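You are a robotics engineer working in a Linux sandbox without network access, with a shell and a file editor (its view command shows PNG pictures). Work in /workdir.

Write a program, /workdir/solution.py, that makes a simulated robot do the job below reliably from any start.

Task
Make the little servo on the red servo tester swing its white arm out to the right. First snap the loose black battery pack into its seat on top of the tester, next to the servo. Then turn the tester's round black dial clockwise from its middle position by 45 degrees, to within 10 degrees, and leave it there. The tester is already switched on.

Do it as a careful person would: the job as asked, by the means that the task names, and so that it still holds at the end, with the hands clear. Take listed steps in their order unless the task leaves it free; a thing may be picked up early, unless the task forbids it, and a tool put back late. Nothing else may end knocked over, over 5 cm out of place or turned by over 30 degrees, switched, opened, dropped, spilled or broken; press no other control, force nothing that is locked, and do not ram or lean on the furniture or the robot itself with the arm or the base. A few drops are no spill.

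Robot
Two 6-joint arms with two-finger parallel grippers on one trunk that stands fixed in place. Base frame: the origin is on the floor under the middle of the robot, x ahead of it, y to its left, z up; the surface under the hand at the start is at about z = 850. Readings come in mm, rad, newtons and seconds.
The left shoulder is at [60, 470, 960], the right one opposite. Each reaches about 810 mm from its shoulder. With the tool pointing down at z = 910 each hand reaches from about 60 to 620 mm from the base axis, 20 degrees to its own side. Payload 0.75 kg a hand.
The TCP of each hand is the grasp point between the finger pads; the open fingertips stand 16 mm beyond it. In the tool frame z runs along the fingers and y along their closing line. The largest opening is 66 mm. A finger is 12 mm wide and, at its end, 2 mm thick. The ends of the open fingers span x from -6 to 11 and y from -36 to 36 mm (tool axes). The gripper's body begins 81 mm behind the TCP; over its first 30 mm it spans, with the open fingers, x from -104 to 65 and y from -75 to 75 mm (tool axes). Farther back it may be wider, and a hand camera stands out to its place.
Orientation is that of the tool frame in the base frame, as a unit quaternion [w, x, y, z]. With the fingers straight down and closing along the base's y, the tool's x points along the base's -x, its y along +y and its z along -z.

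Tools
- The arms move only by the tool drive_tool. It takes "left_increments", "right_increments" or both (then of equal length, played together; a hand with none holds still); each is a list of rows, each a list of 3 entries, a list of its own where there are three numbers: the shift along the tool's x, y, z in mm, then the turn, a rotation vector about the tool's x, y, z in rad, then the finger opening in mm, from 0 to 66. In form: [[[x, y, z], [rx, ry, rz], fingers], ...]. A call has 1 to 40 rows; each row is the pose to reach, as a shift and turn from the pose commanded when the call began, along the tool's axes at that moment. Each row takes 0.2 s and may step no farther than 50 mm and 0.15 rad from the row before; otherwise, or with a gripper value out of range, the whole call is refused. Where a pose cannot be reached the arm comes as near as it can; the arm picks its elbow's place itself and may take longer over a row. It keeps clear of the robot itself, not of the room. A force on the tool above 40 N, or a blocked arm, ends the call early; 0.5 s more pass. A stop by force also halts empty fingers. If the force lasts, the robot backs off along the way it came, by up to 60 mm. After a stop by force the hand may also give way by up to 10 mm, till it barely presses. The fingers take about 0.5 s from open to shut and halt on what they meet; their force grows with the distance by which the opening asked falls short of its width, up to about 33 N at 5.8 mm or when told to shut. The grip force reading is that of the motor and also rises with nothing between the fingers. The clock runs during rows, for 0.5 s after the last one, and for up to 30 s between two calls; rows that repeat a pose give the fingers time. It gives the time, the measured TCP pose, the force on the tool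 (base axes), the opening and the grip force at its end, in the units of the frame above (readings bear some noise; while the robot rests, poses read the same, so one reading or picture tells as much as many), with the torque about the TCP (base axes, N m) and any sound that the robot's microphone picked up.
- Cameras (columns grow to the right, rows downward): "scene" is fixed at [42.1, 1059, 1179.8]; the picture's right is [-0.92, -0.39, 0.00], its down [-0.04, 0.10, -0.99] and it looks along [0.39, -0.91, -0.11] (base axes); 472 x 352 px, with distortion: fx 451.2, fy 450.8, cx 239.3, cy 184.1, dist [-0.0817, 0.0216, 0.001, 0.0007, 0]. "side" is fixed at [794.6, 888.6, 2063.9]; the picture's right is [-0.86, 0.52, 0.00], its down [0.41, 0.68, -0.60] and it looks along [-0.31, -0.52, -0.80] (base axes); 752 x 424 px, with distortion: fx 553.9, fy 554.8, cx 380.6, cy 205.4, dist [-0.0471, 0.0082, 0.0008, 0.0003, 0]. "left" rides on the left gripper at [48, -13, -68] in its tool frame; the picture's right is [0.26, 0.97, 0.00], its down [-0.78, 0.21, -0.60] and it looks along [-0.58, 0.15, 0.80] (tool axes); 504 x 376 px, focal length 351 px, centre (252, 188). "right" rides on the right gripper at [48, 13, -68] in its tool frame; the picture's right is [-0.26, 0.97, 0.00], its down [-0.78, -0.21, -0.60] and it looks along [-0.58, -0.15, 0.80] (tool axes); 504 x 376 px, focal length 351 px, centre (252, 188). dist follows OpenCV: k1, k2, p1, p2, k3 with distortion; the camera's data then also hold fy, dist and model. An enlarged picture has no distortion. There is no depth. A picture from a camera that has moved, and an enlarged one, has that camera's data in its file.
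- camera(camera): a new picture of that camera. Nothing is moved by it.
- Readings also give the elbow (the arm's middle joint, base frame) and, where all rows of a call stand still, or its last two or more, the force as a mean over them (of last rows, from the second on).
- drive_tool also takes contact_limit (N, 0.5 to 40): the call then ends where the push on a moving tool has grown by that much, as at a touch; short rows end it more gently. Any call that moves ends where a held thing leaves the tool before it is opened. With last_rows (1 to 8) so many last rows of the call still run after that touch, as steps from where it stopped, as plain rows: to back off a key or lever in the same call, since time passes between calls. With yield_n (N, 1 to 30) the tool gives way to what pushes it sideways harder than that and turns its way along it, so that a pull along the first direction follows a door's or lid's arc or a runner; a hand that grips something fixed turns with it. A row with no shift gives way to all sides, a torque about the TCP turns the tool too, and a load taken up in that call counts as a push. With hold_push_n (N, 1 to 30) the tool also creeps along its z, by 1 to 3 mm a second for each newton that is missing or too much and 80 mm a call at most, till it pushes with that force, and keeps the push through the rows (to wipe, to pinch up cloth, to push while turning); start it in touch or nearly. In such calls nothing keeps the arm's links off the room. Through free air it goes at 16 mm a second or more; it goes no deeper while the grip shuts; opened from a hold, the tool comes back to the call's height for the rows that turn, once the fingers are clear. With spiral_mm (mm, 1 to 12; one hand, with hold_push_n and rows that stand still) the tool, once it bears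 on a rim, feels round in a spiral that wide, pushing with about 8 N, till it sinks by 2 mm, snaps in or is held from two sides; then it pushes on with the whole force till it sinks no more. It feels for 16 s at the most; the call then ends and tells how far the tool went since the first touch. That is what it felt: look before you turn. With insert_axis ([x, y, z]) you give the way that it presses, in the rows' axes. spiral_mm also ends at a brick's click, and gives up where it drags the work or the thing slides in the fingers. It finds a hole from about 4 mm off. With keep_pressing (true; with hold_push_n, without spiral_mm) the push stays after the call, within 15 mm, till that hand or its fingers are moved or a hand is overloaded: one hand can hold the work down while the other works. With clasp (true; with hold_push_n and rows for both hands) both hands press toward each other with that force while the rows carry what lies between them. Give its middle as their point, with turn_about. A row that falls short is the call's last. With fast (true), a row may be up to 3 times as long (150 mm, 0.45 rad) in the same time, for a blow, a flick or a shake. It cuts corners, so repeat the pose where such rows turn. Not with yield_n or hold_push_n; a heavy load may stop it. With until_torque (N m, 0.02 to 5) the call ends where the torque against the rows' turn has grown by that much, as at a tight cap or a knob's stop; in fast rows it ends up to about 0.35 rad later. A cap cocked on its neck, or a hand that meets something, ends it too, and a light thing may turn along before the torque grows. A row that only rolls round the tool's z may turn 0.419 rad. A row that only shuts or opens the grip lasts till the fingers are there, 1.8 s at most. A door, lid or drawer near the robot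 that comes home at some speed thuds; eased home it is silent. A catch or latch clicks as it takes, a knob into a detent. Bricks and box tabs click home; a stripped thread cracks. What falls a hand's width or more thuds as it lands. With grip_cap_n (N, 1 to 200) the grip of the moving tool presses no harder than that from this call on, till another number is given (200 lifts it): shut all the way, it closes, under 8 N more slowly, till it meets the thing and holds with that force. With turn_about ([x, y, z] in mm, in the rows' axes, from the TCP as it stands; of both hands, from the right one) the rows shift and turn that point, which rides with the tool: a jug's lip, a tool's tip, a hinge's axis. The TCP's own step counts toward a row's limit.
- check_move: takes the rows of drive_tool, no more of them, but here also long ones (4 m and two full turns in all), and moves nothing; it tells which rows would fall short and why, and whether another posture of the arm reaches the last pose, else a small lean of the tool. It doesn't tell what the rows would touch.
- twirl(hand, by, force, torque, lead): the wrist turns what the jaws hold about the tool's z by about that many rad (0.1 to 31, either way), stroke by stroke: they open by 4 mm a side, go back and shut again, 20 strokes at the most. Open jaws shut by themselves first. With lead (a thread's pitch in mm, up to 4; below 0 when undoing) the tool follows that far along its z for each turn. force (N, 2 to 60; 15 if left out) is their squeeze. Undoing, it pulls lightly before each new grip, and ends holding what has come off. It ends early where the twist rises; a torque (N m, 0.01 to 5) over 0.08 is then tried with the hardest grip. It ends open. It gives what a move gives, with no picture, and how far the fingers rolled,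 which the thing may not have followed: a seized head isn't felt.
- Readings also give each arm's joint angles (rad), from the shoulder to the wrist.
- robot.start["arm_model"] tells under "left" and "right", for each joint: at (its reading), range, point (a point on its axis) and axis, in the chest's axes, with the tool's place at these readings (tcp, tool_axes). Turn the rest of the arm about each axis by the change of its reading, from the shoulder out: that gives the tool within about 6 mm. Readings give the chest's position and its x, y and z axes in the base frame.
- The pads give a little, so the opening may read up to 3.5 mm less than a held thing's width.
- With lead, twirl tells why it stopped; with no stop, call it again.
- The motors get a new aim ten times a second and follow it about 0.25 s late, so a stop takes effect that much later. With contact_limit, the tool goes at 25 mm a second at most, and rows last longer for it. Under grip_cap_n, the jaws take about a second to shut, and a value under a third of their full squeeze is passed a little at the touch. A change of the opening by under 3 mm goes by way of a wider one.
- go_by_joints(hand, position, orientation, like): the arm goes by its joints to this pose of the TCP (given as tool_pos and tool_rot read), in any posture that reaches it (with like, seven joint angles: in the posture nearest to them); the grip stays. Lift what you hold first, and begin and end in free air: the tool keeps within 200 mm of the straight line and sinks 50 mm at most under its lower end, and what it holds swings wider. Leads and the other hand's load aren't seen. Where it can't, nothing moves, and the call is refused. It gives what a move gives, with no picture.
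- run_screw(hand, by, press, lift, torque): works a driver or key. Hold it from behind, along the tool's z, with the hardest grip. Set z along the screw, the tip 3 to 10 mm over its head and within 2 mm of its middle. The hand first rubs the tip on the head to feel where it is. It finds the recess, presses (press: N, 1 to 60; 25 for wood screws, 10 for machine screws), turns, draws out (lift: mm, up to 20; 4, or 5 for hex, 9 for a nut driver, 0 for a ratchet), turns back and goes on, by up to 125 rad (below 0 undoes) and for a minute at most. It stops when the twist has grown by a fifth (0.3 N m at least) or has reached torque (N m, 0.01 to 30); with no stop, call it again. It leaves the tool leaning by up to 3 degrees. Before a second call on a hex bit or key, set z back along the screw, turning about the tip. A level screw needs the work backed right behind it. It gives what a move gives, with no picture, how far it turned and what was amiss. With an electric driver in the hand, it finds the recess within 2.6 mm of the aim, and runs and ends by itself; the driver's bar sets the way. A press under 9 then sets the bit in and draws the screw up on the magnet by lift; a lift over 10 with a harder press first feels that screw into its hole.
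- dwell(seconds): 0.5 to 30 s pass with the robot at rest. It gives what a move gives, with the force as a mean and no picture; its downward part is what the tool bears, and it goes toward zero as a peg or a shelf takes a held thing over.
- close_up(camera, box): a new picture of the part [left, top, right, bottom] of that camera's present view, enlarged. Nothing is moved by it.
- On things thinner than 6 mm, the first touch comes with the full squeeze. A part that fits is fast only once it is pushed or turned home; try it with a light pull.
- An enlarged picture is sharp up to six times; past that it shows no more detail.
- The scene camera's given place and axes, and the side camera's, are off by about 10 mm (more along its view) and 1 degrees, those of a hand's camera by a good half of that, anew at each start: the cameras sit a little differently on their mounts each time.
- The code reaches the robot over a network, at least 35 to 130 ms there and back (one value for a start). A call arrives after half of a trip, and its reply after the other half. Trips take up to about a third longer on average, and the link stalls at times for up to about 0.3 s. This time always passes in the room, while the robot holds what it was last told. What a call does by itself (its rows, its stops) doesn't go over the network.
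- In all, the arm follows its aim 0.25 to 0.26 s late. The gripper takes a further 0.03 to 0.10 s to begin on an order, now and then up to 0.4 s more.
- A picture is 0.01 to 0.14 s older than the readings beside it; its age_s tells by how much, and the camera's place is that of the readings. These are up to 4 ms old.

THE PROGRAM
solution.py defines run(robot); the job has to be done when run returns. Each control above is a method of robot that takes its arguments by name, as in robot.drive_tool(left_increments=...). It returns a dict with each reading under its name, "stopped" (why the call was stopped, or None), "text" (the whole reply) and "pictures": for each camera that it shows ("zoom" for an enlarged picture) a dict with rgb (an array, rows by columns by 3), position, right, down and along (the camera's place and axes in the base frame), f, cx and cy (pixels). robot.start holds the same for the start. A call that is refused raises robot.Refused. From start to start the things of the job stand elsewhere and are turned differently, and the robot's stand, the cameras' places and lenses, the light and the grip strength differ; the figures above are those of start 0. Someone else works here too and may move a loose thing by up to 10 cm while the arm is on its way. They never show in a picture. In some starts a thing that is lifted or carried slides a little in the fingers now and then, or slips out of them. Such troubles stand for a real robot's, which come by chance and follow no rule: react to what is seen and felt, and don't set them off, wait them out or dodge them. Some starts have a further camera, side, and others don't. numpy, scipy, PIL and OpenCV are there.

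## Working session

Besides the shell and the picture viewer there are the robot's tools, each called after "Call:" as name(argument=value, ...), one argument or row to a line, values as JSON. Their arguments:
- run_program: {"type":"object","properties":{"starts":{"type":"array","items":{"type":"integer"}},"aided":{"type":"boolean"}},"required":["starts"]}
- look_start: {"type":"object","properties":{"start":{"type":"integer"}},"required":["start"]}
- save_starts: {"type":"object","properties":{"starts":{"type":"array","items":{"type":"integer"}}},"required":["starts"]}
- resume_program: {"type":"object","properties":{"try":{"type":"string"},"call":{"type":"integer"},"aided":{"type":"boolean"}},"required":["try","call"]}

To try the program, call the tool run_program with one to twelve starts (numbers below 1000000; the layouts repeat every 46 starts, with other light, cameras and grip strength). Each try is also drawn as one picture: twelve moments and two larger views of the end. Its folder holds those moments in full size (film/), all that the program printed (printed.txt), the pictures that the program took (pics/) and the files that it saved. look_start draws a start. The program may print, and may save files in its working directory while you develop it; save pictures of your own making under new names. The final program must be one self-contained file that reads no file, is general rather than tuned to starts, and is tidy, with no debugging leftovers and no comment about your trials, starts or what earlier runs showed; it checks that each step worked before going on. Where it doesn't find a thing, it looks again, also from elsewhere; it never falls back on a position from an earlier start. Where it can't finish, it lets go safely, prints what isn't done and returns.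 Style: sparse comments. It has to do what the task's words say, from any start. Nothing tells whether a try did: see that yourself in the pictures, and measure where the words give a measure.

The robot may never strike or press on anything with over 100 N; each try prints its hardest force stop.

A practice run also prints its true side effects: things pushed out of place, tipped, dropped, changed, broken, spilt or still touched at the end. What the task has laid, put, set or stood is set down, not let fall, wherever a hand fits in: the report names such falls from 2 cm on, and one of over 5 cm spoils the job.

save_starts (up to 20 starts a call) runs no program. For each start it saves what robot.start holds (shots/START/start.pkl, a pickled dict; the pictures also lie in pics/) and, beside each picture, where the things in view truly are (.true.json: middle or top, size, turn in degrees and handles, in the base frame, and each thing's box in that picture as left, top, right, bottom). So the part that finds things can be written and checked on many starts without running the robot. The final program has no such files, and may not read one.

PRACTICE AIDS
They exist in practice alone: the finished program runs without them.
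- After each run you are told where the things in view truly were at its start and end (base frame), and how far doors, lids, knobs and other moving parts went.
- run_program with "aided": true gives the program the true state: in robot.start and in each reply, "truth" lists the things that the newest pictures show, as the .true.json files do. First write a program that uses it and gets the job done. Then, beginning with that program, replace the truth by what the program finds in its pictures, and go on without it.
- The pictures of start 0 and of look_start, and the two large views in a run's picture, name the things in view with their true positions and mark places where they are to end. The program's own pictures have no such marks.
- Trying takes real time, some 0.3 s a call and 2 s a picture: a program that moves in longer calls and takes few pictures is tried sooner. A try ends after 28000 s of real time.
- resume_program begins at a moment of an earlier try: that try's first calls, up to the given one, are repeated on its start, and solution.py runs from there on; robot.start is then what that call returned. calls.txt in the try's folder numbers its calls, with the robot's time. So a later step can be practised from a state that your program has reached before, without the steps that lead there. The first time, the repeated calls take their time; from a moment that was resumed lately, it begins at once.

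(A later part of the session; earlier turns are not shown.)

```bash
cd /workdir && sed -n 560,1080p solution.py
```

```text
    """The pose T, nearer to the camera by each of the lifts and turned by each of the turns in degrees."""
    lift, turn = product(lifts, radians(turns))
    toward = view.at[:3, 3] - T[:3, 3]
    return shift(*np.outer(toward / norm(toward), lift)) @ T @ rz(turn)


def box_scores(view, layers, T, box):
    """How well a black box at each of the poses T explains the picture, up to 1."""
    rim, normal = rectangle(*box[:4], 4)
    eye = apply(inv(T), view.at[:3, 3])
    z = np.where(eye[:, :2] @ normal.T > (rim * normal).sum(1), box[4], box[5])
    gap = max(2, 3 * norm(eye[0]) / view.focal)
    outer, inner = (np.dstack([np.broadcast_to(rim + out * normal, z.shape + (2,)), z]) for out in (gap, -gap))
    top = grid(-.8, .8, -.8, .8, .4, 1).reshape(-1, 3) * box[1::2]
    outer, inner, top = (sample(layers, view.project(X, T)) for X in (outer, inner, top))
    step = np.clip((outer - inner)[..., 0] / .45, -.5, 1) * (outer[..., 2] > .9) * (inner[..., 2] > .9)
    inside = np.hstack([top, inner])[..., 0]
    bright = np.clip((inside - np.minimum(np.median(inside, 1, keepdims=True) + .2, 0)) / .3, 0, 1).mean(1)
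    return step.mean(1) - bright - 2 * top[..., 1].mean(1)


def near_to(T, radius):
    return lambda X: norm((X - T[:3, 3])[..., :2], axis=-1) < radius


def search_box(view, level, things, allowed, boxes=(FLAT_BOX, STANDING_BOX), guess=None):
    """Pose, box and score of a black thing of the pack's size that rests at that level, or None."""
    X = GROUND + [0, 0, level - TABLE + 25]
    uv, seen = view.project(X), view.shows(X, also=things)
    if not seen.any():
        return None
    light = np.log(blur(view.rgb, .7) + 6)
    light -= np.percentile(sample(light, uv)[seen], 85, axis=0)
    rows, columns = np.mgrid[:view.size[1]:4, :view.size[0]:4]
    rays = np.dstack([(np.dstack([columns, rows]) - view.centre) / view.focal, np.ones(rows.shape)])
    clear = cv2.resize(np.float32(view.shows(300 * rays, view.at)), view.size)
    colour = np.clip(4 * np.ptp(blur(light, 1), axis=2) - 1.4, 0, 1)
    kernel = np.ones((int(4 * view.focal / (view.at[2, 3] - level)) * 2 + 1,) * 2)
    unprinted = cv2.morphologyEx(light.max(2), cv2.MORPH_OPEN, kernel)
    layers = np.float32(np.dstack([unprinted + 1.1, colour, clear]))
    dark = seen & (sample(layers, uv)[..., 0] < 0)
    blobs = (blur(dark, 3) - .7 * blur(dark, 9)) * allowed(X)
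    peaks = (blobs == cv2.dilate(blobs, np.ones((7, 7)))) & (blobs > .1)
    found = []
    for at, box in itertools.product(X[peaks][np.argsort(-blobs[peaks])[:6]], boxes):
        T = shift(at[0], at[1], level + box[5])
        for steps, turns in ((np.arange(-15, 16, 3), range(0, 180, 10)), (np.arange(-2, 2.1, .8), range(-6, 7, 2))):
            x, y, turn = product(steps, steps, radians(turns))
            tries = shift(x, y) @ T @ rz(turn)
            scores = box_scores(view, layers, tries, box) * allowed(tries[:, :3, 3])
            k = np.argmax(scores + (0 if guess is None else .2 * (tries[:, :3, 0] @ guess[:3, 0]) ** 2))
            T = tries[k]
        found.append((T, box, scores[k]))
    return max((box for box in found if box[2] > .5), key=lambda box: box[2], default=None)


# ---------------------------------------------------------------- seeing the fingers

FINGER_OUTLINE = np.array([[-11.5, 35.5, -14], [-1.6, 33, 16], [8.8, 33, 16], [14.6, 46.9, -14]])


def fingers_offset(view, tool, image):
    """Where the open fingertips appear in the image, relative to where they should."""
    t = np.linspace(.12, .88, 10)[:, None]
    sides = [(a * [1, s, 1], b * [1, s, 1]) for s in (1, -1) for a, b in zip(FINGER_OUTLINE, FINGER_OUTLINE[1:])]
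    X = np.vstack([a + t * (b - a) for a, b in sides])
    along = np.repeat([(b - a) / norm(b - a) for a, b in sides], len(t), 0)
    uv = view.project(X, tool)
    along = view.project(X + along, tool) - uv
    normal = (np.c_[along[:, 1], -along[:, 0]] / norm(along, axis=1, keepdims=True)).reshape(2, -1, 2)
    uv = uv.reshape(normal.shape)
    normal = (normal * np.sign(((uv - uv.mean(1, keepdims=True)) * normal).sum((1, 2), keepdims=True))).reshape(-1, 2)
    best = np.zeros(3)
    for step, count, gap in ((1.5, 12, 6), (.5, 4, 3), (.15, 4, 1.5)):
        tries = best + step * np.transpose(product(*[range(-count, count + 1)] * 3))
        uv = view.project(X + tries[:, None], tool)
        scores = np.clip(sample(image, uv + gap * normal) - sample(image, uv - gap * normal), -1, gap ** .5 / 2).mean(1)
        best = tries[scores.argmax()]
    return best


# ---------------------------------------------------------------- planning

PADS = shift(-3, 0, -8)
LOOK_FROM, SPARE = 50., 12.
PACK_OPENING, DIAL_OPENING = 60., 38.
SHALLOW, HEADINGS, LEANS = product([0, 1], np.arange(4) * pi / 2, radians(np.arange(-18, 43, 6)))
GRASPS = shift(z=8 * SHALLOW) @ leaning(HEADINGS, LEANS) @ PADS
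TIPPED = rz(HEADINGS) @ ry(pi / 2) @ rz(-HEADINGS) @ GRASPS
DIAL_STEP = radians(5)
DIAL_GRIPS = shift(*DIAL_AT[:2], 18.5) @ leaning(*product(np.arange(72) * DIAL_STEP, radians(range(-18, 49, 6)))) @ PADS
# The tester is slid by its servo, by the seated pack or by a push on a wall:
# the fingers' place and heading, how far they open and how far they shut.
HANDLES = np.array([(-51, 26, 29, 0, 50, 9), (-38, 26, 29, -90, OPEN, 42), (-38, 26, 29, 90, OPEN, 42),
                    *[(38, 26, 15, heading, PACK_OPENING, 33) for heading in (0, 90, 180, 270)],
                    (-78, 0, -9, 0, OPEN, OPEN), (0, -65, -9, 90, OPEN, OPEN),
                    (78, 0, -9, 180, OPEN, OPEN), (0, 65, -9, 270, OPEN, OPEN)])
HANDLE, ASKEW, HANDLE_LEAN = product(range(len(HANDLES)), radians(np.arange(-30, 31, 7.5)), radians(range(12, 55, 6)))
BY_PACK, BY_WALL = np.isin(HANDLE, range(3, 7)), HANDLE > 6
HANDLE_AT = shift(*HANDLES[HANDLE, :3].T) @ rz(radians(HANDLES[HANDLE, 3]))
SLIDE_OPENINGS, SLIDE_SHUT = HANDLES[HANDLE, 4:].T
SLIDE_GRIPS = HANDLE_AT @ shift(-9 * BY_WALL) @ leaning(ASKEW, HANDLE_LEAN) @ PADS
# Unless the servo is gripped lengthwise, the fingers turn the tester square to them.
SLIDE_HOLDS = HANDLE_AT @ leaning(ASKEW * np.isin(HANDLE, (1, 2)), HANDLE_LEAN) @ PADS
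VIEW_TOOLS = leaning(*product(radians(np.arange(0, 360, 15)), radians(np.arange(-12, 73, 6))))
SPOTS = grid(340, 540, -400, 320, 40, TABLE).reshape(-1, 3)


def lean_of(T):
    return np.arcsin(np.clip(T[..., 2, 0], -1, 1))


def backed(T, far):
    """The tool drawn back along its fingers, but more upward where these lean far; its camera stays on the spot."""
    lean = lean_of(T)
    aside = np.maximum(lean - np.clip(lean, -radians(20), radians(20)), .3 if far > LOOK_FROM else -1)
    return T @ shift(far * sin(aside), 0, -far * cos(aside))


def pulled_in(hand, T, spare=SPARE):
    """The pose, moved toward the shoulder as far as is needed to reach it with so much to spare."""
    offset = wrist_offset(hand, T)
    return shift(*offset * min((REACH - spare) / norm(offset) - 1, 0)) @ T


def clearance(T, things, points):
    """Of points on the tool from the table and the (pose, boxes) things, less an allowance for unknown tilt."""
    X = apply(T, points)
    gap = np.min([X[..., 2] - TABLE] + [distance(X, at, boxes) for at, boxes in things], 0)
    return (gap - .05 * np.maximum(norm(points, axis=1) - 30, 0)).min(-1)


def room_cost(T, things, width):
    room = np.minimum(*(clearance(U, things, gripper_points(width)) for U in (T, backed(T, 20))))
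    return np.where(room > 2, np.maximum(4.5 - room, 0) / 2, inf)


def arm_cost(hand, T, margin):
    """How awkward it is to come up to each of the tool poses; infinite where it can't be done."""
    cost = np.full(T.shape[:-2], inf)
    near = spare_reach(hand, T) > margin
    T = T[near]
    steps = np.stack([T, shift(z=15) @ T, backed(T, LOOK_FROM)])
    q, spare = joints(hand, steps), spare_reach(hand, steps).min(0)
    roll, bend = abs(q[0, :, 5]), q[..., 4].min(0)
    ok = reachable(hand, steps).all(0) & (spare > margin) & (bend > .3 + .005 * margin) & (roll < 3.2 - .01 * margin)
    cost[near] = np.where(ok, np.maximum(30 - spare, 0) / 12 + 3 * np.maximum(roll - 2.7, 0)
                          + 3 * np.maximum(.7 - bend, 0) + 1.5 * abs(lean_of(T) - radians(22)), inf)
    return cost


def both_hands(cost, *arguments):
    return np.stack([cost(hand, *arguments) for hand in SIDE])


def cheapest(costs):
    """Hand and further indices of the least of costs[hand, ...], or None."""
    h, *rest = np.unravel_index(costs.argmin(), costs.shape)
    return (list(SIDE)[h], *rest) if costs.min() < inf else None


def grasp_room(pack, things):
    return room_cost(pack @ GRASPS, things, PACK_OPENING) + 4 * SHALLOW


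def grasps_like(k, costs):
    """Costs that prefer the k-th of GRASPS and rule out those from another side."""
    return np.where((HEADINGS == HEADINGS[k]) & (costs < inf), 10 * abs(LEANS - LEANS[k]) + 4 * SHALLOW, inf)


LEVEL = shift(z=TESTER_TOP)
SEAT_ROOM = grasp_room(LEVEL @ SEATED, [(LEVEL, TESTER_BOXES)])
DIAL_ROOM = room_cost(LEVEL @ DIAL_GRIPS, [(LEVEL, CASE + SERVO + HORN + SWUNG_HORN + SWITCH + BUTTON),
                                           (LEVEL @ SEATED, [PACK_BOX])], DIAL_OPENING)


def seat_costs(hand, tester, margin):
    return SEAT_ROOM + arm_cost(hand, tester @ SEATED @ GRASPS, margin)


def stroke_costs(hand, tester, angle, margin):
    """For each number of steps toward turning the dial by angle, and each of DIAL_GRIPS to begin with."""
    T = tester @ DIAL_GRIPS
    roll = joints(hand, T)[:, 5].reshape(72, -1)
    worst = cost = np.where(abs(roll) < HIGH[5], (DIAL_ROOM + arm_cost(hand, T, margin)).reshape(72, -1), inf)
    steps, costs = int(np.ceil(abs(angle) / DIAL_STEP - .01)), []
    for k in range(1, steps + 1):
        roll_then, cost_then = (np.roll(a, -k * int(np.sign(angle)), 0) for a in (roll, cost))
        worst = np.where(abs(roll_then - roll) < pi, np.maximum(worst, cost_then), inf)
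        costs.append(worst.ravel() + 2 * (steps / k - 1) + (k < steps))
    return np.array(costs)


def seat_in_reach(tester, margin):
    return both_hands(seat_costs, tester, margin).min() < 4


def dial_in_reach(tester, margin):
    return both_hands(stroke_costs, tester, radians(15), margin)[:, -1].min() < 4


def displacement(move):
    """Above 1 where the tester would count as out of place."""
    turn = np.arctan2(move[..., 1, 0], move[..., 0, 0])
    return np.maximum(norm(move[..., :2, 3], axis=-1) / 41, abs(turn) / radians(25))


def nearer_places(tester, home, seated, margin):
    """Places for the tester at which what is left to do is within reach, the least changed first."""
    x, y, turn = product(np.arange(-130, 31, 10), np.arange(-100, 101, 10), radians(np.arange(-49, 50, 7)))
    places = shift(x, y) @ home @ rz(turn)
    change = displacement(inv(home) @ places) + displacement(inv(tester) @ places) / 2
    places = places[np.argsort(change + np.hypot(x, y) / 300 + abs(turn) / 3)]
    usable = SEATED @ GRASPS[(SEAT_ROOM < 4) & (LEANS > .4)]
    for some in np.array_split(places, 30):
        near = seated | (both_hands(arm_cost, some[:, None] @ usable, margin).min((0, 2)) < 3)
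        near &= np.min([norm(apply(some, DIAL_AT) - at, axis=1) for at in SHOULDER.values()], 0) < 730
        yield from (T for T in some[near] if (seated or seat_in_reach(T, margin)) and dial_in_reach(T, margin))


def ways_back(tester, home):
    """Places between the two, the nearest to home first."""
    far, aside, turn = product(np.linspace(0, 1, 7), np.linspace(-.4, .4, 5), np.linspace(0, 1, 7))
    (x, y), now = (tester - home)[:2, 3], inv(home) @ tester
    places = shift(far * x - aside * y, far * y + aside * x) @ home @ rz(turn * yaw(now))
    left = displacement(inv(home) @ places)
    order = np.argsort(left + (far + abs(aside) + turn) / 20)
    return places[order[left[order] < .9 * displacement(now)]]


def handle_costs(tester, things, by_pack):
    cost = np.select([BY_PACK & (not by_pack), BY_WALL & (ASKEW != 0), BY_PACK | BY_WALL], [inf, inf, 1.])
    for width in set(SLIDE_OPENINGS):
        cost[SLIDE_OPENINGS == width] += room_cost(tester @ SLIDE_GRIPS[SLIDE_OPENINGS == width], things, width)
    return cost


def can_push(move):
    """For each handle, whether the force that this move takes acts on its wall between the fingertips."""
    ahead, aside, _ = (inv(HANDLE_AT @ rz(yaw(move) / 2))[:, :3, :3] @ move[:3, 3]).T
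    moment = 48 ** 2 * yaw(move) + (norm(HANDLE_AT[:, :2, 3], axis=1) - 10) * aside
    return (abs(aside) < .4 * ahead) & (abs(moment) < 28 * ahead)


def slide_costs(hand, tester, move, margin):
    """For each of SLIDE_GRIPS, of sliding the tester by move."""
    start, way = tester @ SLIDE_GRIPS, between(tester, tester @ move, (.4, .7, 1))[:, None] @ SLIDE_HOLDS
    beyond = np.maximum(abs(np.unwrap(joints(hand, np.array([start, *way]))[..., 5], axis=0)[-1]) - HIGH[5], 0)
    cost = arm_cost(hand, start, margin) + arm_cost(hand, way[-1], 0) / 2 + 5 * abs(ASKEW) + 10 * beyond
    return np.where((beyond < .2) & reachable(hand, way).all(0) & (can_push(move) | ~BY_WALL), cost, inf)


def in_the_way(obstacles, tester, goal):
    least = np.minimum(distance(obstacles, tester, CASE) - 3, 10)
    return np.any([distance(obstacles, T, CASE) < least for T in between(tester, goal, np.linspace(.2, 1, 5))], 0)


def plan_set_down(spots, height, near, picks, holds, wishes, things, margin):
    """Hand, index of the hold and a place for the pack from which it can be picked again as wished."""
    k, turn = product(np.arange(len(spots)), radians(np.arange(0, 360, 15)))
    places = shift(spots[k, 0], spots[k, 1], TABLE + height) @ rz(turn)

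    def costs_at(at, offered, grasps, exact):
        out = np.full((2, len(at), len(grasps)), inf)
        for h, hand in enumerate(SIDE):
            ks = np.flatnonzero(offered[h] < inf)
            T = at[:, None] @ grasps[ks]
            cost = arm_cost(hand, T, margin) + offered[h, ks]
            if exact:
                cost[cost < inf] += room_cost(T[cost < inf], things, PACK_OPENING)
            out[h][:, ks] = cost
        return out

    def totals(at, exact):
        onward = 0 if wishes is None else costs_at(at, wishes, GRASPS, exact).min((0, 2))
        return costs_at(at, picks, holds, exact) + (onward + norm(at[:, :2, 3] - near[:2, 3], axis=1) / 200)[:, None]

    rough = totals(places, False).min((0, 2))
    order = np.argsort(rough)[:np.sum(rough < inf)]
    for first in range(0, len(order), 12):
        at = places[order[first:first + 12]]
        if best := cheapest(totals(at, True)):
            return best[0], best[2], at[best[1]]
    return None


def view_poses(hand, target, far):
    return shift(*target) @ VIEW_TOOLS @ shift(*-(CAMERA_AT[hand] + far * CAMERA_ALONG[hand]))


def view_costs(hand, target, direction, far):
    """Of each of view_poses, for looking along direction."""
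    T = view_poses(hand, target, far)
    q = joints(hand, T)
    askew = np.arccos(np.clip(T[:, :3, :3] @ CAMERA_ALONG[hand] @ direction, -1, 1))
    ok = reachable(hand, T) & (spare_reach(hand, T) > 10) & (abs(q[:, 5]) < 2.95) & (q[:, 4] > .35)
    ok &= (askew < radians(45)) & (T[:, 2, 3] > TABLE + 135) & (T[:, 0, 3] > 250)
    return np.where(ok, 6 * askew, inf)


# ---------------------------------------------------------------- the arms

PARKED = {hand: shift(300, -450 * side, 1150) @ leaning(pi, 0) for hand, side in SIDE.items()}
STIFFNESS = np.array([130, 170, 150, 37, 37, 9]) * 1000.
USUAL_LAG = np.array([[.003, .054, .015, .005, .005, .004], [-.003, .007, -.001, -.003, -.001, -.004]])
LEVERS = np.array([600, 600, 450, 300, 300, 250])
LIFTS = (0, 15, 30, 45, 60, 75, 90, 110, 140, 190)
DETOURS = [shift(-160 * cos(a), 160 * sin(a)) for a in radians(range(-100, 101, 25))]


class Link:
    """Calls the robot's controls and listens for the pack snapping in or popping out."""

    def __init__(self, robot):
        self.robot, self.snapped = robot, False

    def call(self, control, **arguments):
        try:
            reply = getattr(self.robot, control)(**arguments)
        except self.robot.Refused as refusal:
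            raise Trouble(refusal) from None
        for sound in re.findall("snap|pop", str(reply.get("heard"))):
            self.snapped = sound == "snap"
        return reply


class Arm:
    """One arm. Friction and weight leave each joint off its aim by a lag that depends on the way it last moved."""

    def __init__(self, link, hand):
        self.link, self.hand = link, hand
        self.lag, self.spare = USUAL_LAG.copy(), SPARE
        self.camera_at, self.finger_images = CAMERA_AT[hand], []
        self.opening, self.held = OPEN, None
        self.goal, self.failed, self.slants = None, [], []
        self.read(link.robot.start)
        self.first_view = self.view_of(link.robot.start, [])
        self.aim_anew()

    def read(self, reply):
        h = self.hand
        self.tool = pose(Rotation.from_quat(np.roll(reply[h + "_tool_rot"], -1)).as_matrix(), reply[h + "_tool_pos"])
        self.q, self.width, self.squeeze = joints(h, self.tool), reply[h + "_width"], reply[h + "_grasp_force"]

    def aim_anew(self):
        """Aims the arm at where it stands; the robot's own aim is unknown at first and after an overload."""
        self.aim = self.command(self.q, 0)
        orientation = np.roll(Rotation.from_matrix(self.aim[:3, :3]).as_quat(), 1)
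        with suppress(Trouble):
            self.read(self.link.call("go_by_joints", hand=self.hand, position=self.aim[:3, 3].tolist(),
                                     orientation=orientation.tolist(), like=np.insert(self.q, 2, 0).tolist()))

    def levelling(self, pivot):
        """The turn that levels what this hand sees: the hand leans otherwise than it reads."""
        return turn_about(pivot, np.median(self.slants[-5:], 0) if self.slants else np.zeros(3))

    def parallax(self, goal):
        """How far things will seem to have moved, owing to that lean, when the tool has gone to goal."""
        step = (goal - self.tool)[:3, 3]
        return shift(*step - step @ self.levelling(step)[:3, :3])

    def load(self, q):
        reach = norm(wrist_offset(self.hand, forward(self.hand, q))[..., :2], axis=-1, keepdims=True)
        return np.where([0, 1, 1, 0, 0, 0], reach / 550, 1)

    def command(self, q, way):
        lag = np.where(way > 0, self.lag[1], np.where(way < 0, self.lag[0], self.lag.mean(0)))
        return forward(self.hand, np.clip(q - lag * self.load(q), LOW, HIGH + .012))

    def angles(self, poses, roll, slack=4):
        """Joint angles along the poses, the last joint going on from roll as far as it can."""
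        q = joints(self.hand, np.array(poses))
        q[:, 5] = np.unwrap(np.r_[roll, q[:, 5]])[1:]
        q = np.clip(q, LOW, HIGH)
        if norm((forward(self.hand, q) - poses)[:, :3, 3], axis=1).max() > slack:
            raise OutOfReach(f"a pose is out of the {self.hand} arm's reach")
        return q

    def drive(self, aims, **options):
        """Commands the poses in turn; tells why it was stopped, if it was."""
        path = [self.aim]
        for aim in aims:
            far, turn = apart(path[-1], aim)
            n = int(max(far / 48, turn / .14)) + 1
            path += list(between(path[-1], aim, np.arange(1, n + 1) / n))
        for k in range(1, len(path), 40):
            rows = [[D[:3, 3].tolist(), rotvec(D).tolist(), self.opening] for D in inv(self.aim) @ path[k:k + 40]]
            reply = self.link.call("drive_tool", **{self.hand + "_increments": rows}, **options)
            self.aim = path[k:k + 40][-1]
            self.read(reply)
            if stopped := reply.get("stopped"):
                self.aim_anew()
            if self.held is not None and (self.squeeze < 8 or self.width < 24):
                self.held = None
                raise Trouble("the pack slipped out of the fingers")
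            if stopped:
                return stopped
        return None

    def play(self, plan, free=True):
        """Moves through the joint angles that plan gives; in free air the lags are learnt from where it ends."""
        for attempt in range(8):
            if self.held is not None and self.link.snapped:
                return
            qs, before = np.vstack([self.q, plan()]), self.tool
            if stopped := self.drive(self.command(qs[1:], np.diff(qs, axis=0))):
                # On a stretched arm the joints' friction alone may read as 40 N.
                spare = spare_reach(self.hand, self.tool)
                if stretched := "force" in stopped and spare < 60:
                    self.spare = np.clip(spare + 10, self.spare, 36)
                gaining = attempt < 2 or attempt < 7 and apart(before, self.tool)[0] > 2.5
                if not (stretched and free and gaining):
                    raise (OutOfReach if stretched else Trouble)(stopped)
            elif free and apart(self.tool, forward(self.hand, qs[-1]))[0] > 18:
                self.aim_anew()
                if attempt > 1:
                    raise Trouble(f"the {self.hand} arm fell short")
            else:
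                break
        if free:
            late, last = qs[-1] - qs[-5:][0], qs[-1] - qs[-2]
            for j in np.flatnonzero((abs(late) > .006) & (late * last > 0)):
                self.lag[int(late[j] > 0), j] += .4 * (self.q[j] - qs[-1, j])
            self.lag = np.clip(self.lag, USUAL_LAG - .02, USUAL_LAG + .02)

    def line(self, goal, free=True):
        far, turn = apart(self.tool, goal)
        n = int(max(far, 150 * turn) / 7) + 3
        shares = np.r_[.04, 1 - (1 - np.arange(1, n + 1) / n) ** 1.6]
        self.play(lambda: self.angles(between(self.tool, goal, shares), self.q[5]), free)

    def follow(self, poses):
        self.play(lambda: self.angles(poses, self.q[5]), free=False)

    def travel(self, goal, things, room, then=None):
        self.play(lambda: self.route(goal, things, room, then))

    def route(self, goal, things, room, then):
        """The lowest way that leaves room; the wrist arrives ready to go on to the pose then."""
        points = gripper_points(round(self.width))
        if self.held is not None:
            points = np.vstack([points, apply(self.held, lattice([(-24, 24, -24, 24, -15, 15)], 12))])
        ends = np.array([self.tool, pulled_in(self.hand, goal)])
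        last = self.angles(ends[1:], joints(self.hand, goal if then is None else then)[5], 25)[0]
        detours = [] if self.held is None else sorted(DETOURS @ ends[1], key=lambda T: apart(T, ends[0])[0])
        ways = [(lift, via) for lift in LIFTS for via in [ends[1]] + detours * (lift > 40)]
        for spare, share, (lift, via) in itertools.product((self.spare, SPARE), (1, .6), ways):
            tops = [pulled_in(self.hand, shift(z=max(ends[:, 2, 3].min() + lift - T[2, 3], 0)) @ T, spare)
                    for T in (ends[0], via, ends[1])]
            corners = [self.q, *self.angles(tops[:1], self.q[5], inf), *self.angles(tops[1:], last[5], inf), last]
            qs = [self.q]
            for a, b in zip(corners, corners[1:]):
                qs += list(np.linspace(a, b, int(np.ceil(norm((b - a) * LEVERS) / 32 - .01)) + 1)[1:])
            path = forward(self.hand, np.array(qs))
            gaps = clearance(path, things, points)
            gone = np.r_[0, np.cumsum(norm(np.diff(qs, axis=0) * LEVERS, axis=1))]
            wanted = np.minimum(gaps[0] + gone / 8, gaps[-1] + (gone[-1] - gone) / 8).clip(max=room)
            if (gaps > np.minimum(wanted, share * wanted) - 2).all():
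                before = qs[max(len(qs) - 2, 0)]
                return qs[1:-1] + [before + (last - before) * share for share in (.5, .8, .95, 1)]
        raise Trouble(f"no free way for the {self.hand} arm")

    def distrust(self, T):
        """Extra cost of the tool poses that are like ones at which this hand has failed more than once."""
        times = sum(norm((T - failed) * [50, 50, 50, 1], axis=(-2, -1)) < 35 for failed in self.failed)
        return np.zeros(len(T)) + 5 * np.maximum(times - 1, 0)

    def park(self, things):
        self.travel(PARKED[self.hand], things, 45)
        self.aim_anew()

    def press(self, depth, force):
        """Sinks by the shoulder alone, aims each joint so that the hand pushes straight down, and eases off."""
        rise = (forward(self.hand, self.q + 1e-5 * np.eye(6)) - forward(self.hand, self.q))[:, 2, 3] / 1e-5
        shoulder = np.eye(6)[1]
        q = self.q - shoulder * max(depth, 0) / rise[1]
        forces = force * np.array([0, 0, .2, .4, .6, .8, 1, 1, 1, 1, .5, 0])
        self.drive([*self.command(q - forces[:, None] * rise / STIFFNESS, shoulder), self.command(q, 0)])

    def grip(self, opening, force=200):
        self.opening = float(opening)
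        if self.drive([self.aim] * 2, grip_cap_n=force):
            self.drive([self.aim] * 2)

    def release(self, opening):
        """Stops pushing, opens and draws back."""
        self.held = self.goal = None
        self.drive([self.command(self.q, 0)])
        self.grip(opening)
        self.line(pulled_in(self.hand, shift(z=12) @ backed(self.tool, LOOK_FROM)))
        if opening < OPEN:
            self.grip(OPEN)

    def view_of(self, reply, blockers):
        picture = reply["pictures"][self.hand]
        view = View(picture, camera_pose(picture, apply(self.tool, CAMERA_AT[self.hand])),
                    [(self.tool, finger_boxes(self.width)), *blockers])
        if self.width > OPEN - 1 and len(self.finger_images) < 3:
            self.finger_images.append(blur(np.log(view.rgb.sum(2) + 20), 1))
            self.camera_at = CAMERA_AT[self.hand] - fingers_offset(view, self.tool, np.mean(self.finger_images, 0))
        view.at[:3, 3] = apply(self.tool, self.camera_at)
        return view

    def look(self, blockers=()):
        return self.view_of(self.link.call("camera", camera=self.hand), blockers)

    def close_up(self, view, T, box):
        """An enlarged view of the box of a thing at T."""
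        uv = np.clip(view.project(lattice([box], 999), T), 0, view.size)
        size = view.size * np.clip(((uv.max(0) - uv.min(0) + 12) / view.size).max(), 1 / 6, 1)
        corner = np.clip((uv.max(0) + uv.min(0) - size) / 2, 0, view.size - size)
        reply = self.link.call("close_up", camera=self.hand, box=[int(v) for v in np.r_[corner, corner + size]])
        return View(reply["pictures"]["zoom"], view.at, view.blockers)


# ---------------------------------------------------------------- the job

DIAL_GOAL, DIAL_TOLERANCE, DIAL_PLAY = radians([45, 5, 1.5])
CARRY_ROOM, MARGIN = 24, 14
DOWN = np.array([0, 0, -1.])
LOOKOUTS = grid(400, 680, -450, 450, 140, TABLE).reshape(-1, 3)
```

```bash
cd /workdir && sed -n 1080,1592p solution.py
```

```text
LOOKOUTS = grid(400, 680, -450, 450, 140, TABLE).reshape(-1, 3)
PECKS = grid(-6, 6, -6, 6, .4)[..., :2]
SLIPS = shift(z=range(-8, 25, 8))[:, None, None] @ ry(radians(range(-30, 31, 15)))[:, None] @ rz(radians([-7, 0, 7]))


class Job:
    def __init__(self, robot):
        self.link = Link(robot)
        self.arms = {hand: Arm(self.link, hand) for hand in SIDE}
        self.arm = None
        self.tester = self.home = self.surveyor = self.sighting = None
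        self.dragged, self.ever_slid, self.just_slid = np.eye(4), False, False
        self.pack, self.box, self.label, self.way_back = None, PACK_BOX, "up", None
        self.ground = np.zeros(GROUND.shape[:2])
        self.may_be_tipped, self.seated, self.dial = False, False, None
        self.margin = MARGIN

    def things(self, pack=True):
        known = [(self.tester, TESTER_BOXES + SWUNG_HORN if abs(self.dial or 0) > .1 else TESTER_BOXES)]
        known += [(self.pack, [self.box])] * (pack and (self.arm is None or self.arm.held is None))
        return [(at, boxes) for at, boxes in known if at is not None]

    def pack_rides(self):
        return self.pack is not None and self.pack[2, 3] > TESTER_TOP + 5

    def level_under(self, T):
        return TESTER_TOP if (abs(apply(inv(self.tester), T[:3, 3])[:2]) < CASE[0][1:4:2]).all() else TABLE

    def clutter(self):
        X = GROUND[self.ground < 0]
        return X[np.all([distance(X, at, boxes) > 15 for at, boxes in self.things()], 0)]

    def distrust(self, T):
        return np.stack([arm.distrust(T) for arm in self.arms.values()])

    def use(self, hand):
        if self.arm not in (None, self.arms[hand]):
            self.arm.park(self.things())
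        self.arm = self.arms[hand]
        return self.arm

    def park(self):
        for arm in [self.arm] if self.arm else self.arms.values():
            with suppress(Trouble):
                arm.park(self.things())

    # ------------------------------------------------------------ finding things

    def look_at(self, target, far, direction=DOWN, by=None):
        """A view of the target from about that direction, or None where no hand gets there."""
        costs = both_hands(view_costs, target, direction, far)
        for cost, (hand, arm) in zip(costs, self.arms.items()):
            cost += abs(joints(hand, view_poses(hand, target, far)) - arm.q).max(1) / 6
            cost += 9 * (hand != by) if by else .5 * (arm is not self.arm)
        if not (best := cheapest(costs)):
            return None
        arm = self.use(best[0])
        arm.travel(pulled_in(arm.hand, view_poses(arm.hand, target, far)[best[1]], arm.spare), self.things(), 40)
        return arm.look()

    def look_around(self, near, by=None):
        """Views of the table, first of where the thing last was and then of what hasn't been seen."""
        targets = np.vstack([LOOKOUTS.mean(0) if near is None else np.r_[near[:2, 3], TABLE], LOOKOUTS])
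        around = targets[:, None] + grid(-60, 60, -60, 60, 20).reshape(-1, 3)
        far, seen = norm(targets - targets[0], axis=1), np.zeros(around.shape[:2], bool)
        for _ in targets:
            k = np.argmin(far + 400 * seen.mean(1))
            far[k] = inf
            if view := self.look_at(targets[k], 380, by=by):
                seen |= view.shows(around)
                yield view

    def note_tester(self, T):
        """Takes a sighting of the tester; gives the correction that levels the hand's readings."""
        self.arm.slants.append(slant_of(T))
        C = turn_about(self.arm.tool[:3, 3], slant_of(T))
        C = shift(z=TESTER_TOP - (C @ T)[2, 3]) @ C
        if self.pack_rides():
            self.pack = C @ T @ inv(self.tester) @ self.pack
        self.tester = C @ T
        return C

    def tester_model(self):
        return LOADED_TESTER if self.link.snapped else BARE_TESTER

    def spot_tester(self, view):
        """Levels the view and tells whether it shows the tester."""
        T = search_tester(view, self.tester_model())
        view.move(self.arm.levelling(self.arm.tool[:3, 3]) if T is None else self.note_tester(T))
        return T is not None

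    def note_ground(self, view, things):
        seen = bare_ground(view, things)
        self.ground = np.where(seen, seen, self.ground)

    def spot_box(self, view, tester_seen, near=None):
        """Something like the pack, on the table or else on the tester."""
        def allowed(X):
            reach = np.min([norm(X - at, axis=-1) for at in SHOULDER.values()], 0)
            return (reach < 790) & (near is None or near_to(near, 60)(X))

        def beside(X):
            return allowed(X) & (distance(X, self.tester @ shift(z=10), CASE) > (8 if tester_seen else 35))

        def on_top(X):
            free = (distance(X, self.tester @ shift(z=35), CASE) < 1) & (distance(X, self.tester, SERVO + DIAL) > 14)
            off_seat = distance(X, self.tester @ SEATED, [(0,) * 6]) > 30 * seat_is_bare(view, self.tester)
            return allowed(X) & free & off_seat

        return (search_box(view, TABLE, self.things(False), beside)
                or tester_seen and search_box(view, TESTER_TOP, [], on_top))

    def examine(self, T):
        """Looks at what may be the pack from nearer, to learn where it is and which way its label faces."""
        if not (view := self.look_at(T[:3, 3], 240)):
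            return False
        T, box, score = self.spot_box(view, self.spot_tester(view), T) or (T, None, 0)
        flat = shift(*T[:2, 3], TABLE + PACK_BOX[5] + 15 * (T[2, 3] > TESTER_TOP))
        zoom = self.arm.close_up(view, flat, (-60, 60, -60, 60, 0, 30))
        if (upright := search_label(zoom, variants(view, flat, (0, 20), range(0, 360, 10)), 40)) is not None:
            lying = shift(*upright[:2, 3], self.level_under(upright) + PACK_BOX[5]) @ rz(yaw(upright))
            self.pack, self.box, self.label = upright if tilt(upright) > .2 else lying, PACK_BOX, "up"
            self.may_be_tipped = False
        elif not (box and self.may_be_tipped and self.examine_side(T, box, score)):
            return False
        self.note_ground(view, self.things() + [(self.tester, [(-90, 90, -77, 77, -30, 15)])])
        return True

    def examine_side(self, T, box, score):
        """Makes sure of a tipped pack by a slanting look; if it stands, its label is to face along its -x."""
        for pack in sorted((T, T @ rz(pi)), key=lambda U: -U[0, 0]):
            view = self.look_at(pack[:3, 3], 270, pack[:3, :3] @ [.7, 0, -.7])
            if view and (found := search_box(view, T[2, 3] - box[5], [], near_to(T, 45), [box], T)):
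                if found[2] > score + .1 and abs(sin(yaw(found[0]) - yaw(T))) > .4:
                    return self.examine_side(*found)
                face = pose(pack[:3, :3], found[0][:3, 3]) @ ry(-pi / 2)
                zoom = self.arm.close_up(view, face, (-35, 35, -35, 35, 0, 15))
                faces = search_label(zoom, variants(view, face, (-15, 0, 15), range(0, 360, 90)), 18) is not None
                self.pack, self.box = pack if faces else pack @ rz(pi), box
                self.label = "down" if box == FLAT_BOX else "side"
                return True
        return False

    def in_seat(self, T):
        D = inv(self.tester @ SEATED) @ T
        return self.link.snapped and norm(D[:2, 3]) < 7 and abs(yaw(D)) < .2

    def check_seat(self, view):
        seat = self.tester @ SEATED
        zoom = self.arm.close_up(view, seat, (-30, 30, -30, 30, 0, 15))
        T = search_label(zoom, variants(view, seat, (-8, 0, 8), 0), 8)
        return T is not None and self.in_seat(T)

    def check_dial(self, view, tester):
        zoom = self.arm.close_up(view, tester @ shift(*DIAL_AT), (-16, 16, -16, 16, 10, 18))
        if (angle := read_dial(zoom, tester)) is not None:
            self.dial = angle
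        return angle is not None

    def leads(self, view):
        """Places where the pack may be, the likeliest first."""
        leads = [self.spot_box(view, True)]
        if self.pack is None:
            leads += [self.spot_box(arm.first_view, False) for arm in self.arms.values()]
        else:
            leads += [(self.pack, self.box, inf)]
        yield from sorted(filter(None, leads), key=lambda lead: -lead[2])
        yield from (self.spot_box(view, self.spot_tester(view)) for view in self.look_around(self.pack))

    def find_tester(self):
        """Also learns how far the robot has dragged it, always by the same hand, as the two see it differently."""
        views = self.look_around(self.tester, self.surveyor if self.ever_slid else None)
        if (view := next(filter(self.spot_tester, views), None)) is None:
            raise Trouble("the tester is nowhere to be seen")
        if not self.ever_slid or not self.just_slid and apart(self.home @ self.dragged, self.tester)[0] > 25:
            self.home = self.tester @ inv(self.dragged)
        self.dragged, self.surveyor, self.just_slid = inv(self.home) @ self.tester, self.arm.hand, False
        return view

    def survey(self):
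        view = self.find_tester()
        self.seated = self.link.snapped and self.check_seat(view)
        if self.seated:
            self.pack, self.box, self.label = self.tester @ SEATED, PACK_BOX, "up"
            self.note_ground(view, self.things())
            self.check_dial(view, self.tester)
            return
        self.note_ground(view, self.things(False))
        if not any(found and self.examine(found[0]) for found in self.leads(view)):
            self.may_be_tipped = True
            raise Trouble("the pack is nowhere to be seen")
        self.seated = self.label == "up" and self.in_seat(self.pack)

    # ------------------------------------------------------------ coming up to things

    def see_tester(self, guess, again):
        loose = self.pack_rides() and not self.link.snapped
        view = self.arm.look([(guess @ inv(self.tester) @ self.pack, [self.box])] if loose else [])
        T = search_tester(view, self.tester_model(), guess)
        if T is None and again:
            T = refit_tester(view, self.tester_model(), guess)
        if T is None and self.seated:
            T = search_label(view, variants(view, guess @ SEATED, (-15, 0, 15), (-10, 0, 10)), 25)
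            T = None if T is None else T @ inv(SEATED)
        if T is None:
            raise Trouble("the tester is not where it was")
        self.note_tester(T)
        self.sighting = view, T
        return T

    def see_pack(self, guess, again):
        view, level, T = self.arm.look(), self.arm.levelling(self.arm.tool[:3, 3]), None
        view.move(level)
        guess = level @ guess
        if self.label == "up":
            T = search_label(view, guess, 8) if again else None
            if T is None:
                T = search_label(view, variants(view, guess, (-15, 0, 15), (-10, 0, 10)), 45)
        elif found := search_box(view, self.pack[2, 3] - self.box[5], [], near_to(guess, 45), [self.box], guess):
            period = pi if self.label == "side" else pi / 2
            T = found[0] @ rz(period * round(wrap(yaw(guess) - yaw(found[0])) / period))
        if T is None:
            raise Trouble("the pack is not where it was")
        self.pack = T if tilt(self.pack) > .2 else shift(*T[:2, 3], self.pack[2, 3]) @ rz(yaw(T))
        return inv(level) @ T

    def close_in(self, hand, at, grips, costs, see, distances):
        """Measures a thing from each of the distances; gives its pose as read at the best grip, and that grip."""
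        arm, k, things, known = self.use(hand), None, self.things(), at
        at = inv(arm.levelling((known @ grips)[:, :3, 3].mean(0))) @ known
        for stage, far in enumerate(distances):
            cost = costs(at) + arm.distrust(known @ grips)
            cost += 0 if k is None else 3 * norm(grips - grips[k], axis=(1, 2)).clip(0, 1)
            if cost.min() == inf:
                raise OutOfReach(f"the {hand} hand finds no grip within reach")
            k = cost.argmin()
            arm.goal = known @ grips[k]
            far = next((more for more in range(far, 80, 4) if clearance(
                backed(arm.goal, more), things, gripper_points(OPEN)) > far / 5), 80)
            arm.travel(backed(at @ grips[k], far), self.things(), 30, at @ grips[k])
            guess, ahead = at, arm.parallax(at @ grips[k])
            at = see(inv(ahead) @ guess, stage > 0)
            at = arm.parallax(at @ grips[k]) @ at
            if (np.array(apart(guess, at)) > (50, .35)).any():
                raise Trouble("something has been moved")
        if abs(arm.q[5] + wrap(joints(hand, at @ grips[k])[5] - arm.q[5])) > HIGH[5] + .16:
            raise OutOfReach(f"the {hand} wrist can't turn far enough")
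        return at, k

    # ------------------------------------------------------------ the pack

    def pick(self, hand, costs):
        if not self.arms[hand].slants and (view := self.look_at(self.tester[:3, 3], 380, by=hand)):
            self.spot_tester(view)
        pack, k = self.close_in(hand, self.pack, GRASPS, lambda at: costs + arm_cost(hand, at @ GRASPS, 0),
                                self.see_pack, (80, 30))
        arm = self.arm
        arm.grip(PACK_OPENING)
        arm.line(pack @ GRASPS[k])
        arm.grip(0)
        if min(abs(arm.width + 1 - side) for side in (30, 44, 48)) > 3.5:
            raise Trouble("the fingers didn't close on the pack")
        arm.held, arm.goal, self.way_back = inv(arm.tool) @ pack, None, (arm.tool, self.bottom(pack))
        arm.line(pulled_in(hand, shift(z=20) @ arm.tool))
        if self.label == "up":
            self.check_held(arm.look())
        return k

    def check_held(self, view):
        arm = self.arm
        if (T := search_label(view, arm.tool @ SLIPS @ arm.held, 12)) is None:
            self.may_be_tipped = True
            raise Trouble("the pack can't be made out between the fingers")
        arm.held = inv(arm.tool) @ T

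    def bottom(self, pack):
        return apply(pack, lattice([self.box], 99))[:, 2].min()

    def set_down(self, tool, level):
        """Lowers the pack onto that level, with the hand in the given pose but for its height."""
        arm = self.arm

        def above(z):
            return shift(z=level + z - self.bottom(tool @ arm.held)) @ tool

        arm.travel(above(30), self.things(), CARRY_ROOM, tool)
        if self.label == "up":
            with suppress(Trouble):
                self.check_held(arm.look())
        arm.line(pulled_in(arm.hand, above(7)))
        arm.press(arm.tool[2, 3] - above(-3)[2, 3], 6)
        self.pack, self.way_back = above(0) @ arm.held, None
        arm.release(PACK_OPENING)

    def move_pack(self, picks, wishes, tip_over):
        """Picks the pack and sets it down elsewhere, tipped toward its far side if asked."""
        holds, box = (TIPPED, STANDING_BOX if self.label == "down" else FLAT_BOX) if tip_over else (GRASPS, self.box)
        known = sample(blur(self.ground != 0, 8), (SPOTS[None, :, :2] - GROUND[0, 0, :2]) / CELL)[0] > .45
        free = norm(SPOTS[:, None] - self.clutter(), axis=-1).min(1, initial=inf) > 55
        free &= distance(SPOTS, self.tester, CASE) > 65
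        for spots in (SPOTS[free & known], SPOTS[free]):
            plan = plan_set_down(spots, box[5], self.pack, picks, holds, wishes, self.things(False), self.margin + 15)
            if plan:
                break
        else:
            raise NoPlan("no way to move the pack")
        hand, k, place = plan
        taken = self.pick(hand, grasps_like(k, picks[list(SIDE).index(hand)]))
        self.may_be_tipped |= tip_over
        self.set_down(place @ holds[k] @ inv(GRASPS[k]) @ GRASPS[taken], TABLE)

    def seat_pack(self, hand, picks):
        """Measures the seat with the empty hand in its working posture, then fetches the pack."""
        tester, k = self.close_in(hand, self.tester, SEATED @ GRASPS,
                                  lambda at: picks + seat_costs(hand, at, self.margin / 2),
                                  self.see_tester, (80, 40, 15))
        self.arm.line(pulled_in(hand, backed(self.arm.tool, 45)))
        self.pick(hand, grasps_like(k, picks + seat_costs(hand, tester, 0)))
        self.press_home(tester)

    def press_home(self, tester):
        """Presses the pack where its sockets are likeliest to meet the studs, until it snaps."""
        arm = self.arm

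        def over(z, offset=(0, 0)):
            return tester @ shift(*offset, z) @ SEATED @ inv(arm.held)

        arm.travel(over(30), self.things(), CARRY_ROOM, over(0))
        chance, drift = np.exp(-norm(PECKS, axis=-1) / 2), np.zeros(2)
        for _ in range(20):
            view = arm.look()
            self.check_held(view)
            view.blockers.append((arm.tool @ arm.held, [(-23, 23, -25, 25, -16, 16)]))
            ahead = arm.parallax(over(0))
            if (seen := refit_tester(view, BARE_TESTER, inv(ahead) @ tester)) is None:
                raise Trouble("the tester is not where it was")
            tester = ahead @ seen
            if clearance(self.tester @ inv(tester) @ over(0), self.things(), gripper_points(round(arm.width))) < -3:
                raise Trouble("the pack has slid too far in the fingers")
            target = PECKS.reshape(-1, 2)[blur(chance, 2).argmax()]
            arm.line(over(18, target - drift))
            arm.line(over(6, target - drift))
            landed = inv(tester @ SEATED) @ arm.tool @ arm.held
            arm.press(landed[2, 3] - 2, 10)
            if self.link.snapped:
                self.pack, self.way_back, self.margin = self.tester @ SEATED, None, MARGIN
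                return arm.release(PACK_OPENING)
            drift += .6 * (landed[:2, 3] - target)
            chance *= 1 - .9 * np.exp(-(norm(PECKS - landed[:2, 3], axis=-1) / 1.7) ** 4)
            arm.line(pulled_in(arm.hand, over(28)))
        raise Trouble("the pack didn't snap in")

    def work_on_pack(self):
        self.link.snapped = False
        picks = grasp_room(self.pack, self.things(False)) + both_hands(arm_cost, self.pack @ GRASPS, self.margin)
        picks += self.distrust(self.pack @ GRASPS)
        if self.label == "up":
            wishes = both_hands(seat_costs, self.tester, self.margin) + self.distrust(self.tester @ SEATED @ GRASPS)
        else:
            wishes = np.tile(np.where((LEANS > .6) & ((HEADINGS == 0) | (self.label == "down")), 0, inf), (2, 1))
        best = cheapest(picks + wishes)
        if best and self.label == "up" and not self.pack_rides():
            self.seat_pack(best[0], picks[list(SIDE).index(best[0])])
        elif best and self.label != "up":
            self.move_pack(picks + wishes, None, True)
        else:
            self.move_pack(picks, wishes, False)

    # ------------------------------------------------------------ the tester

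    def slide_tester(self, goals, by_pack):
        """Slides the tester to the first of the goals that it can."""
        room, obstacles = handle_costs(self.tester, self.things(), by_pack), self.clutter()
        distrust = self.distrust(self.tester @ SLIDE_GRIPS)
        if not self.pack_rides():
            obstacles = np.vstack([obstacles, apply(self.pack, lattice([self.box], 20))])
        for goal in itertools.islice(goals, 300):
            move = inv(self.tester) @ goal
            best = cheapest(room + distrust + both_hands(slide_costs, self.tester, move, self.margin / 2))
            if best and in_the_way(obstacles, self.tester, goal).sum() < (5 if self.margin else 30):
                break
        else:
            raise NoPlan("no way to slide the tester")
        hand = best[0]
        tester, k = self.close_in(hand, self.tester, SLIDE_GRIPS, lambda at: room + slide_costs(hand, at, move, 0),
                                  self.see_tester, (80, 30))
        arm = self.arm
        arm.grip(SLIDE_OPENINGS[k])
        arm.line(tester @ SLIDE_GRIPS[k])
        self.ever_slid = self.just_slid = True
        arm.grip(SLIDE_SHUT[k], 20)
        if arm.width < SLIDE_SHUT[k] + 4 < OPEN:
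            raise Trouble("the fingers didn't get hold of the tester")
        end = tester @ move @ SLIDE_HOLDS[k]
        end = arm.parallax(end) @ end
        stages = int(apart(arm.tool, end)[0] / 15) + 1 if BY_PACK[k] else 1
        for T in between(arm.tool, shift(z=-1) @ end, np.arange(1, stages + 1) / stages):
            if BY_PACK[k]:
                self.keep_seated()
            arm.line(pulled_in(hand, T, 1), free=False)
        self.note_tester(arm.tool @ inv(SLIDE_HOLDS[k]))
        if BY_PACK[k]:
            self.keep_seated()
        arm.release(SLIDE_OPENINGS[k])

    def keep_seated(self):
        if not self.link.snapped:
            self.arm.press(3, 10)
        if not self.link.snapped:
            raise Trouble("the pack has come loose")

    def turn_dial(self):
        angle = (self.dial or 0) - DIAL_GOAL
        distrust = self.distrust(self.tester @ DIAL_GRIPS)
        best = cheapest(both_hands(stroke_costs, self.tester, angle, self.margin) + distrust[:, None])
        if not best:
            raise Trouble("the dial is out of reach")
        hand = best[0]
        tester, k = self.close_in(hand, self.tester, DIAL_GRIPS, lambda at: stroke_costs(hand, at, angle, 0).min(0),
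                                  self.see_tester, (80, 32))
        arm = self.arm
        if self.check_dial(*self.sighting) and abs(self.dial - DIAL_GOAL - angle) > radians(8):
            return
        part = DIAL_STEP * (stroke_costs(hand, tester, angle, 0)[:, k].argmin() + 1.5)
        part = np.clip((self.dial or 0) - DIAL_GOAL, -part, part) + DIAL_PLAY * np.sign(angle)
        arm.grip(DIAL_OPENING)
        arm.line(tester @ DIAL_GRIPS[k])
        arm.grip(0, 12)
        if not 16 < arm.width < 30:
            raise Trouble("the fingers didn't close on the dial")
        axis, start = tester @ shift(*DIAL_AT), arm.tool
        turns = np.linspace(0, part, int(abs(part) / radians(3)) + 3)[1:]
        arm.follow([pulled_in(hand, T, 1) for T in shift(z=-1) @ axis @ rz(turns) @ inv(axis) @ start])
        self.dial = (self.dial or 0) - yaw(inv(axis) @ arm.tool @ inv(start) @ axis)
        arm.release(DIAL_OPENING)

    # ------------------------------------------------------------ all of it

    def dial_is_set(self):
        return self.dial is not None and abs(self.dial - DIAL_GOAL) < DIAL_TOLERANCE

    def undone(self):
        wants = [("the pack is not snapped into its seat", self.seated),
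                 ("the dial is not at 45 degrees", self.dial_is_set()),
                 ("the tester is not back in its place", displacement(self.dragged) < 1)]
        return [what for what, done in wants if not done]

    def step(self):
        home = self.tester @ inv(self.dragged)
        if self.seated and self.dial_is_set():
            return self.slide_tester(ways_back(self.tester, home), by_pack=not self.margin)
        room = grasp_room(self.pack, self.things(False))

        def in_reach(tester, margin):
            if self.seated:
                return dial_in_reach(tester, margin)
            picks = room + both_hands(arm_cost, tester @ inv(self.tester) @ self.pack @ GRASPS, margin)
            return (picks.min() < inf or not self.pack_rides()) and seat_in_reach(tester, margin)

        if not in_reach(self.tester, self.margin):
            try:
                places = nearer_places(self.tester, home, self.seated, self.margin + 10)
                return self.slide_tester((T for T in places if in_reach(T, self.margin + 10)), by_pack=self.seated)
            except NoPlan:
                self.margin = 0
        return self.turn_dial() if self.seated else self.work_on_pack()

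    def adapt_margin(self, trouble):
        """The margin is the reach that plans keep in hand."""
        if isinstance(trouble, NoPlan):
            self.margin = 0
        elif isinstance(trouble, OutOfReach):
            self.margin = min(max(self.margin + 5, self.arm.spare), 25)

    def let_go(self):
        """Sets down what is held, opens the fingers and takes the hand away."""
        if not (arm := self.arm):
            return
        if arm.goal is not None:
            arm.failed.append(arm.goal)
            arm.goal = None
        for back in (True, True, False):
            with suppress(Trouble):
                if arm.held is not None and not self.link.snapped:
                    self.set_down(*self.way_back if back else (arm.tool, self.level_under(arm.tool)))
        if self.way_back:
            self.pack = shift(*arm.tool[:2, 3], self.level_under(arm.tool) + PACK_BOX[5])
            self.way_back, self.may_be_tipped = None, True
        with suppress(Trouble):
            if arm.opening < OPEN or arm.tool[2, 3] < TESTER_TOP + 70:
                arm.release(np.clip(arm.width + 14, DIAL_OPENING, OPEN))


def run(robot):
    job, setbacks = Job(robot), []
    job.park()
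    for _ in range(50):
        try:
            job.survey()
            if not job.undone():
                break
            job.step()
        except (Trouble, ValueError, cv2.error) as trouble:
            setbacks.append(trouble)
            job.adapt_margin(trouble)
            job.let_go()
            if len(setbacks) > 20:
                break
    job.park()
    if job.undone():
        print("Not done:", "; ".join(job.undone()), *[f"({trouble})" for trouble in setbacks[-1:]])
    else:
        print("Done.")
```

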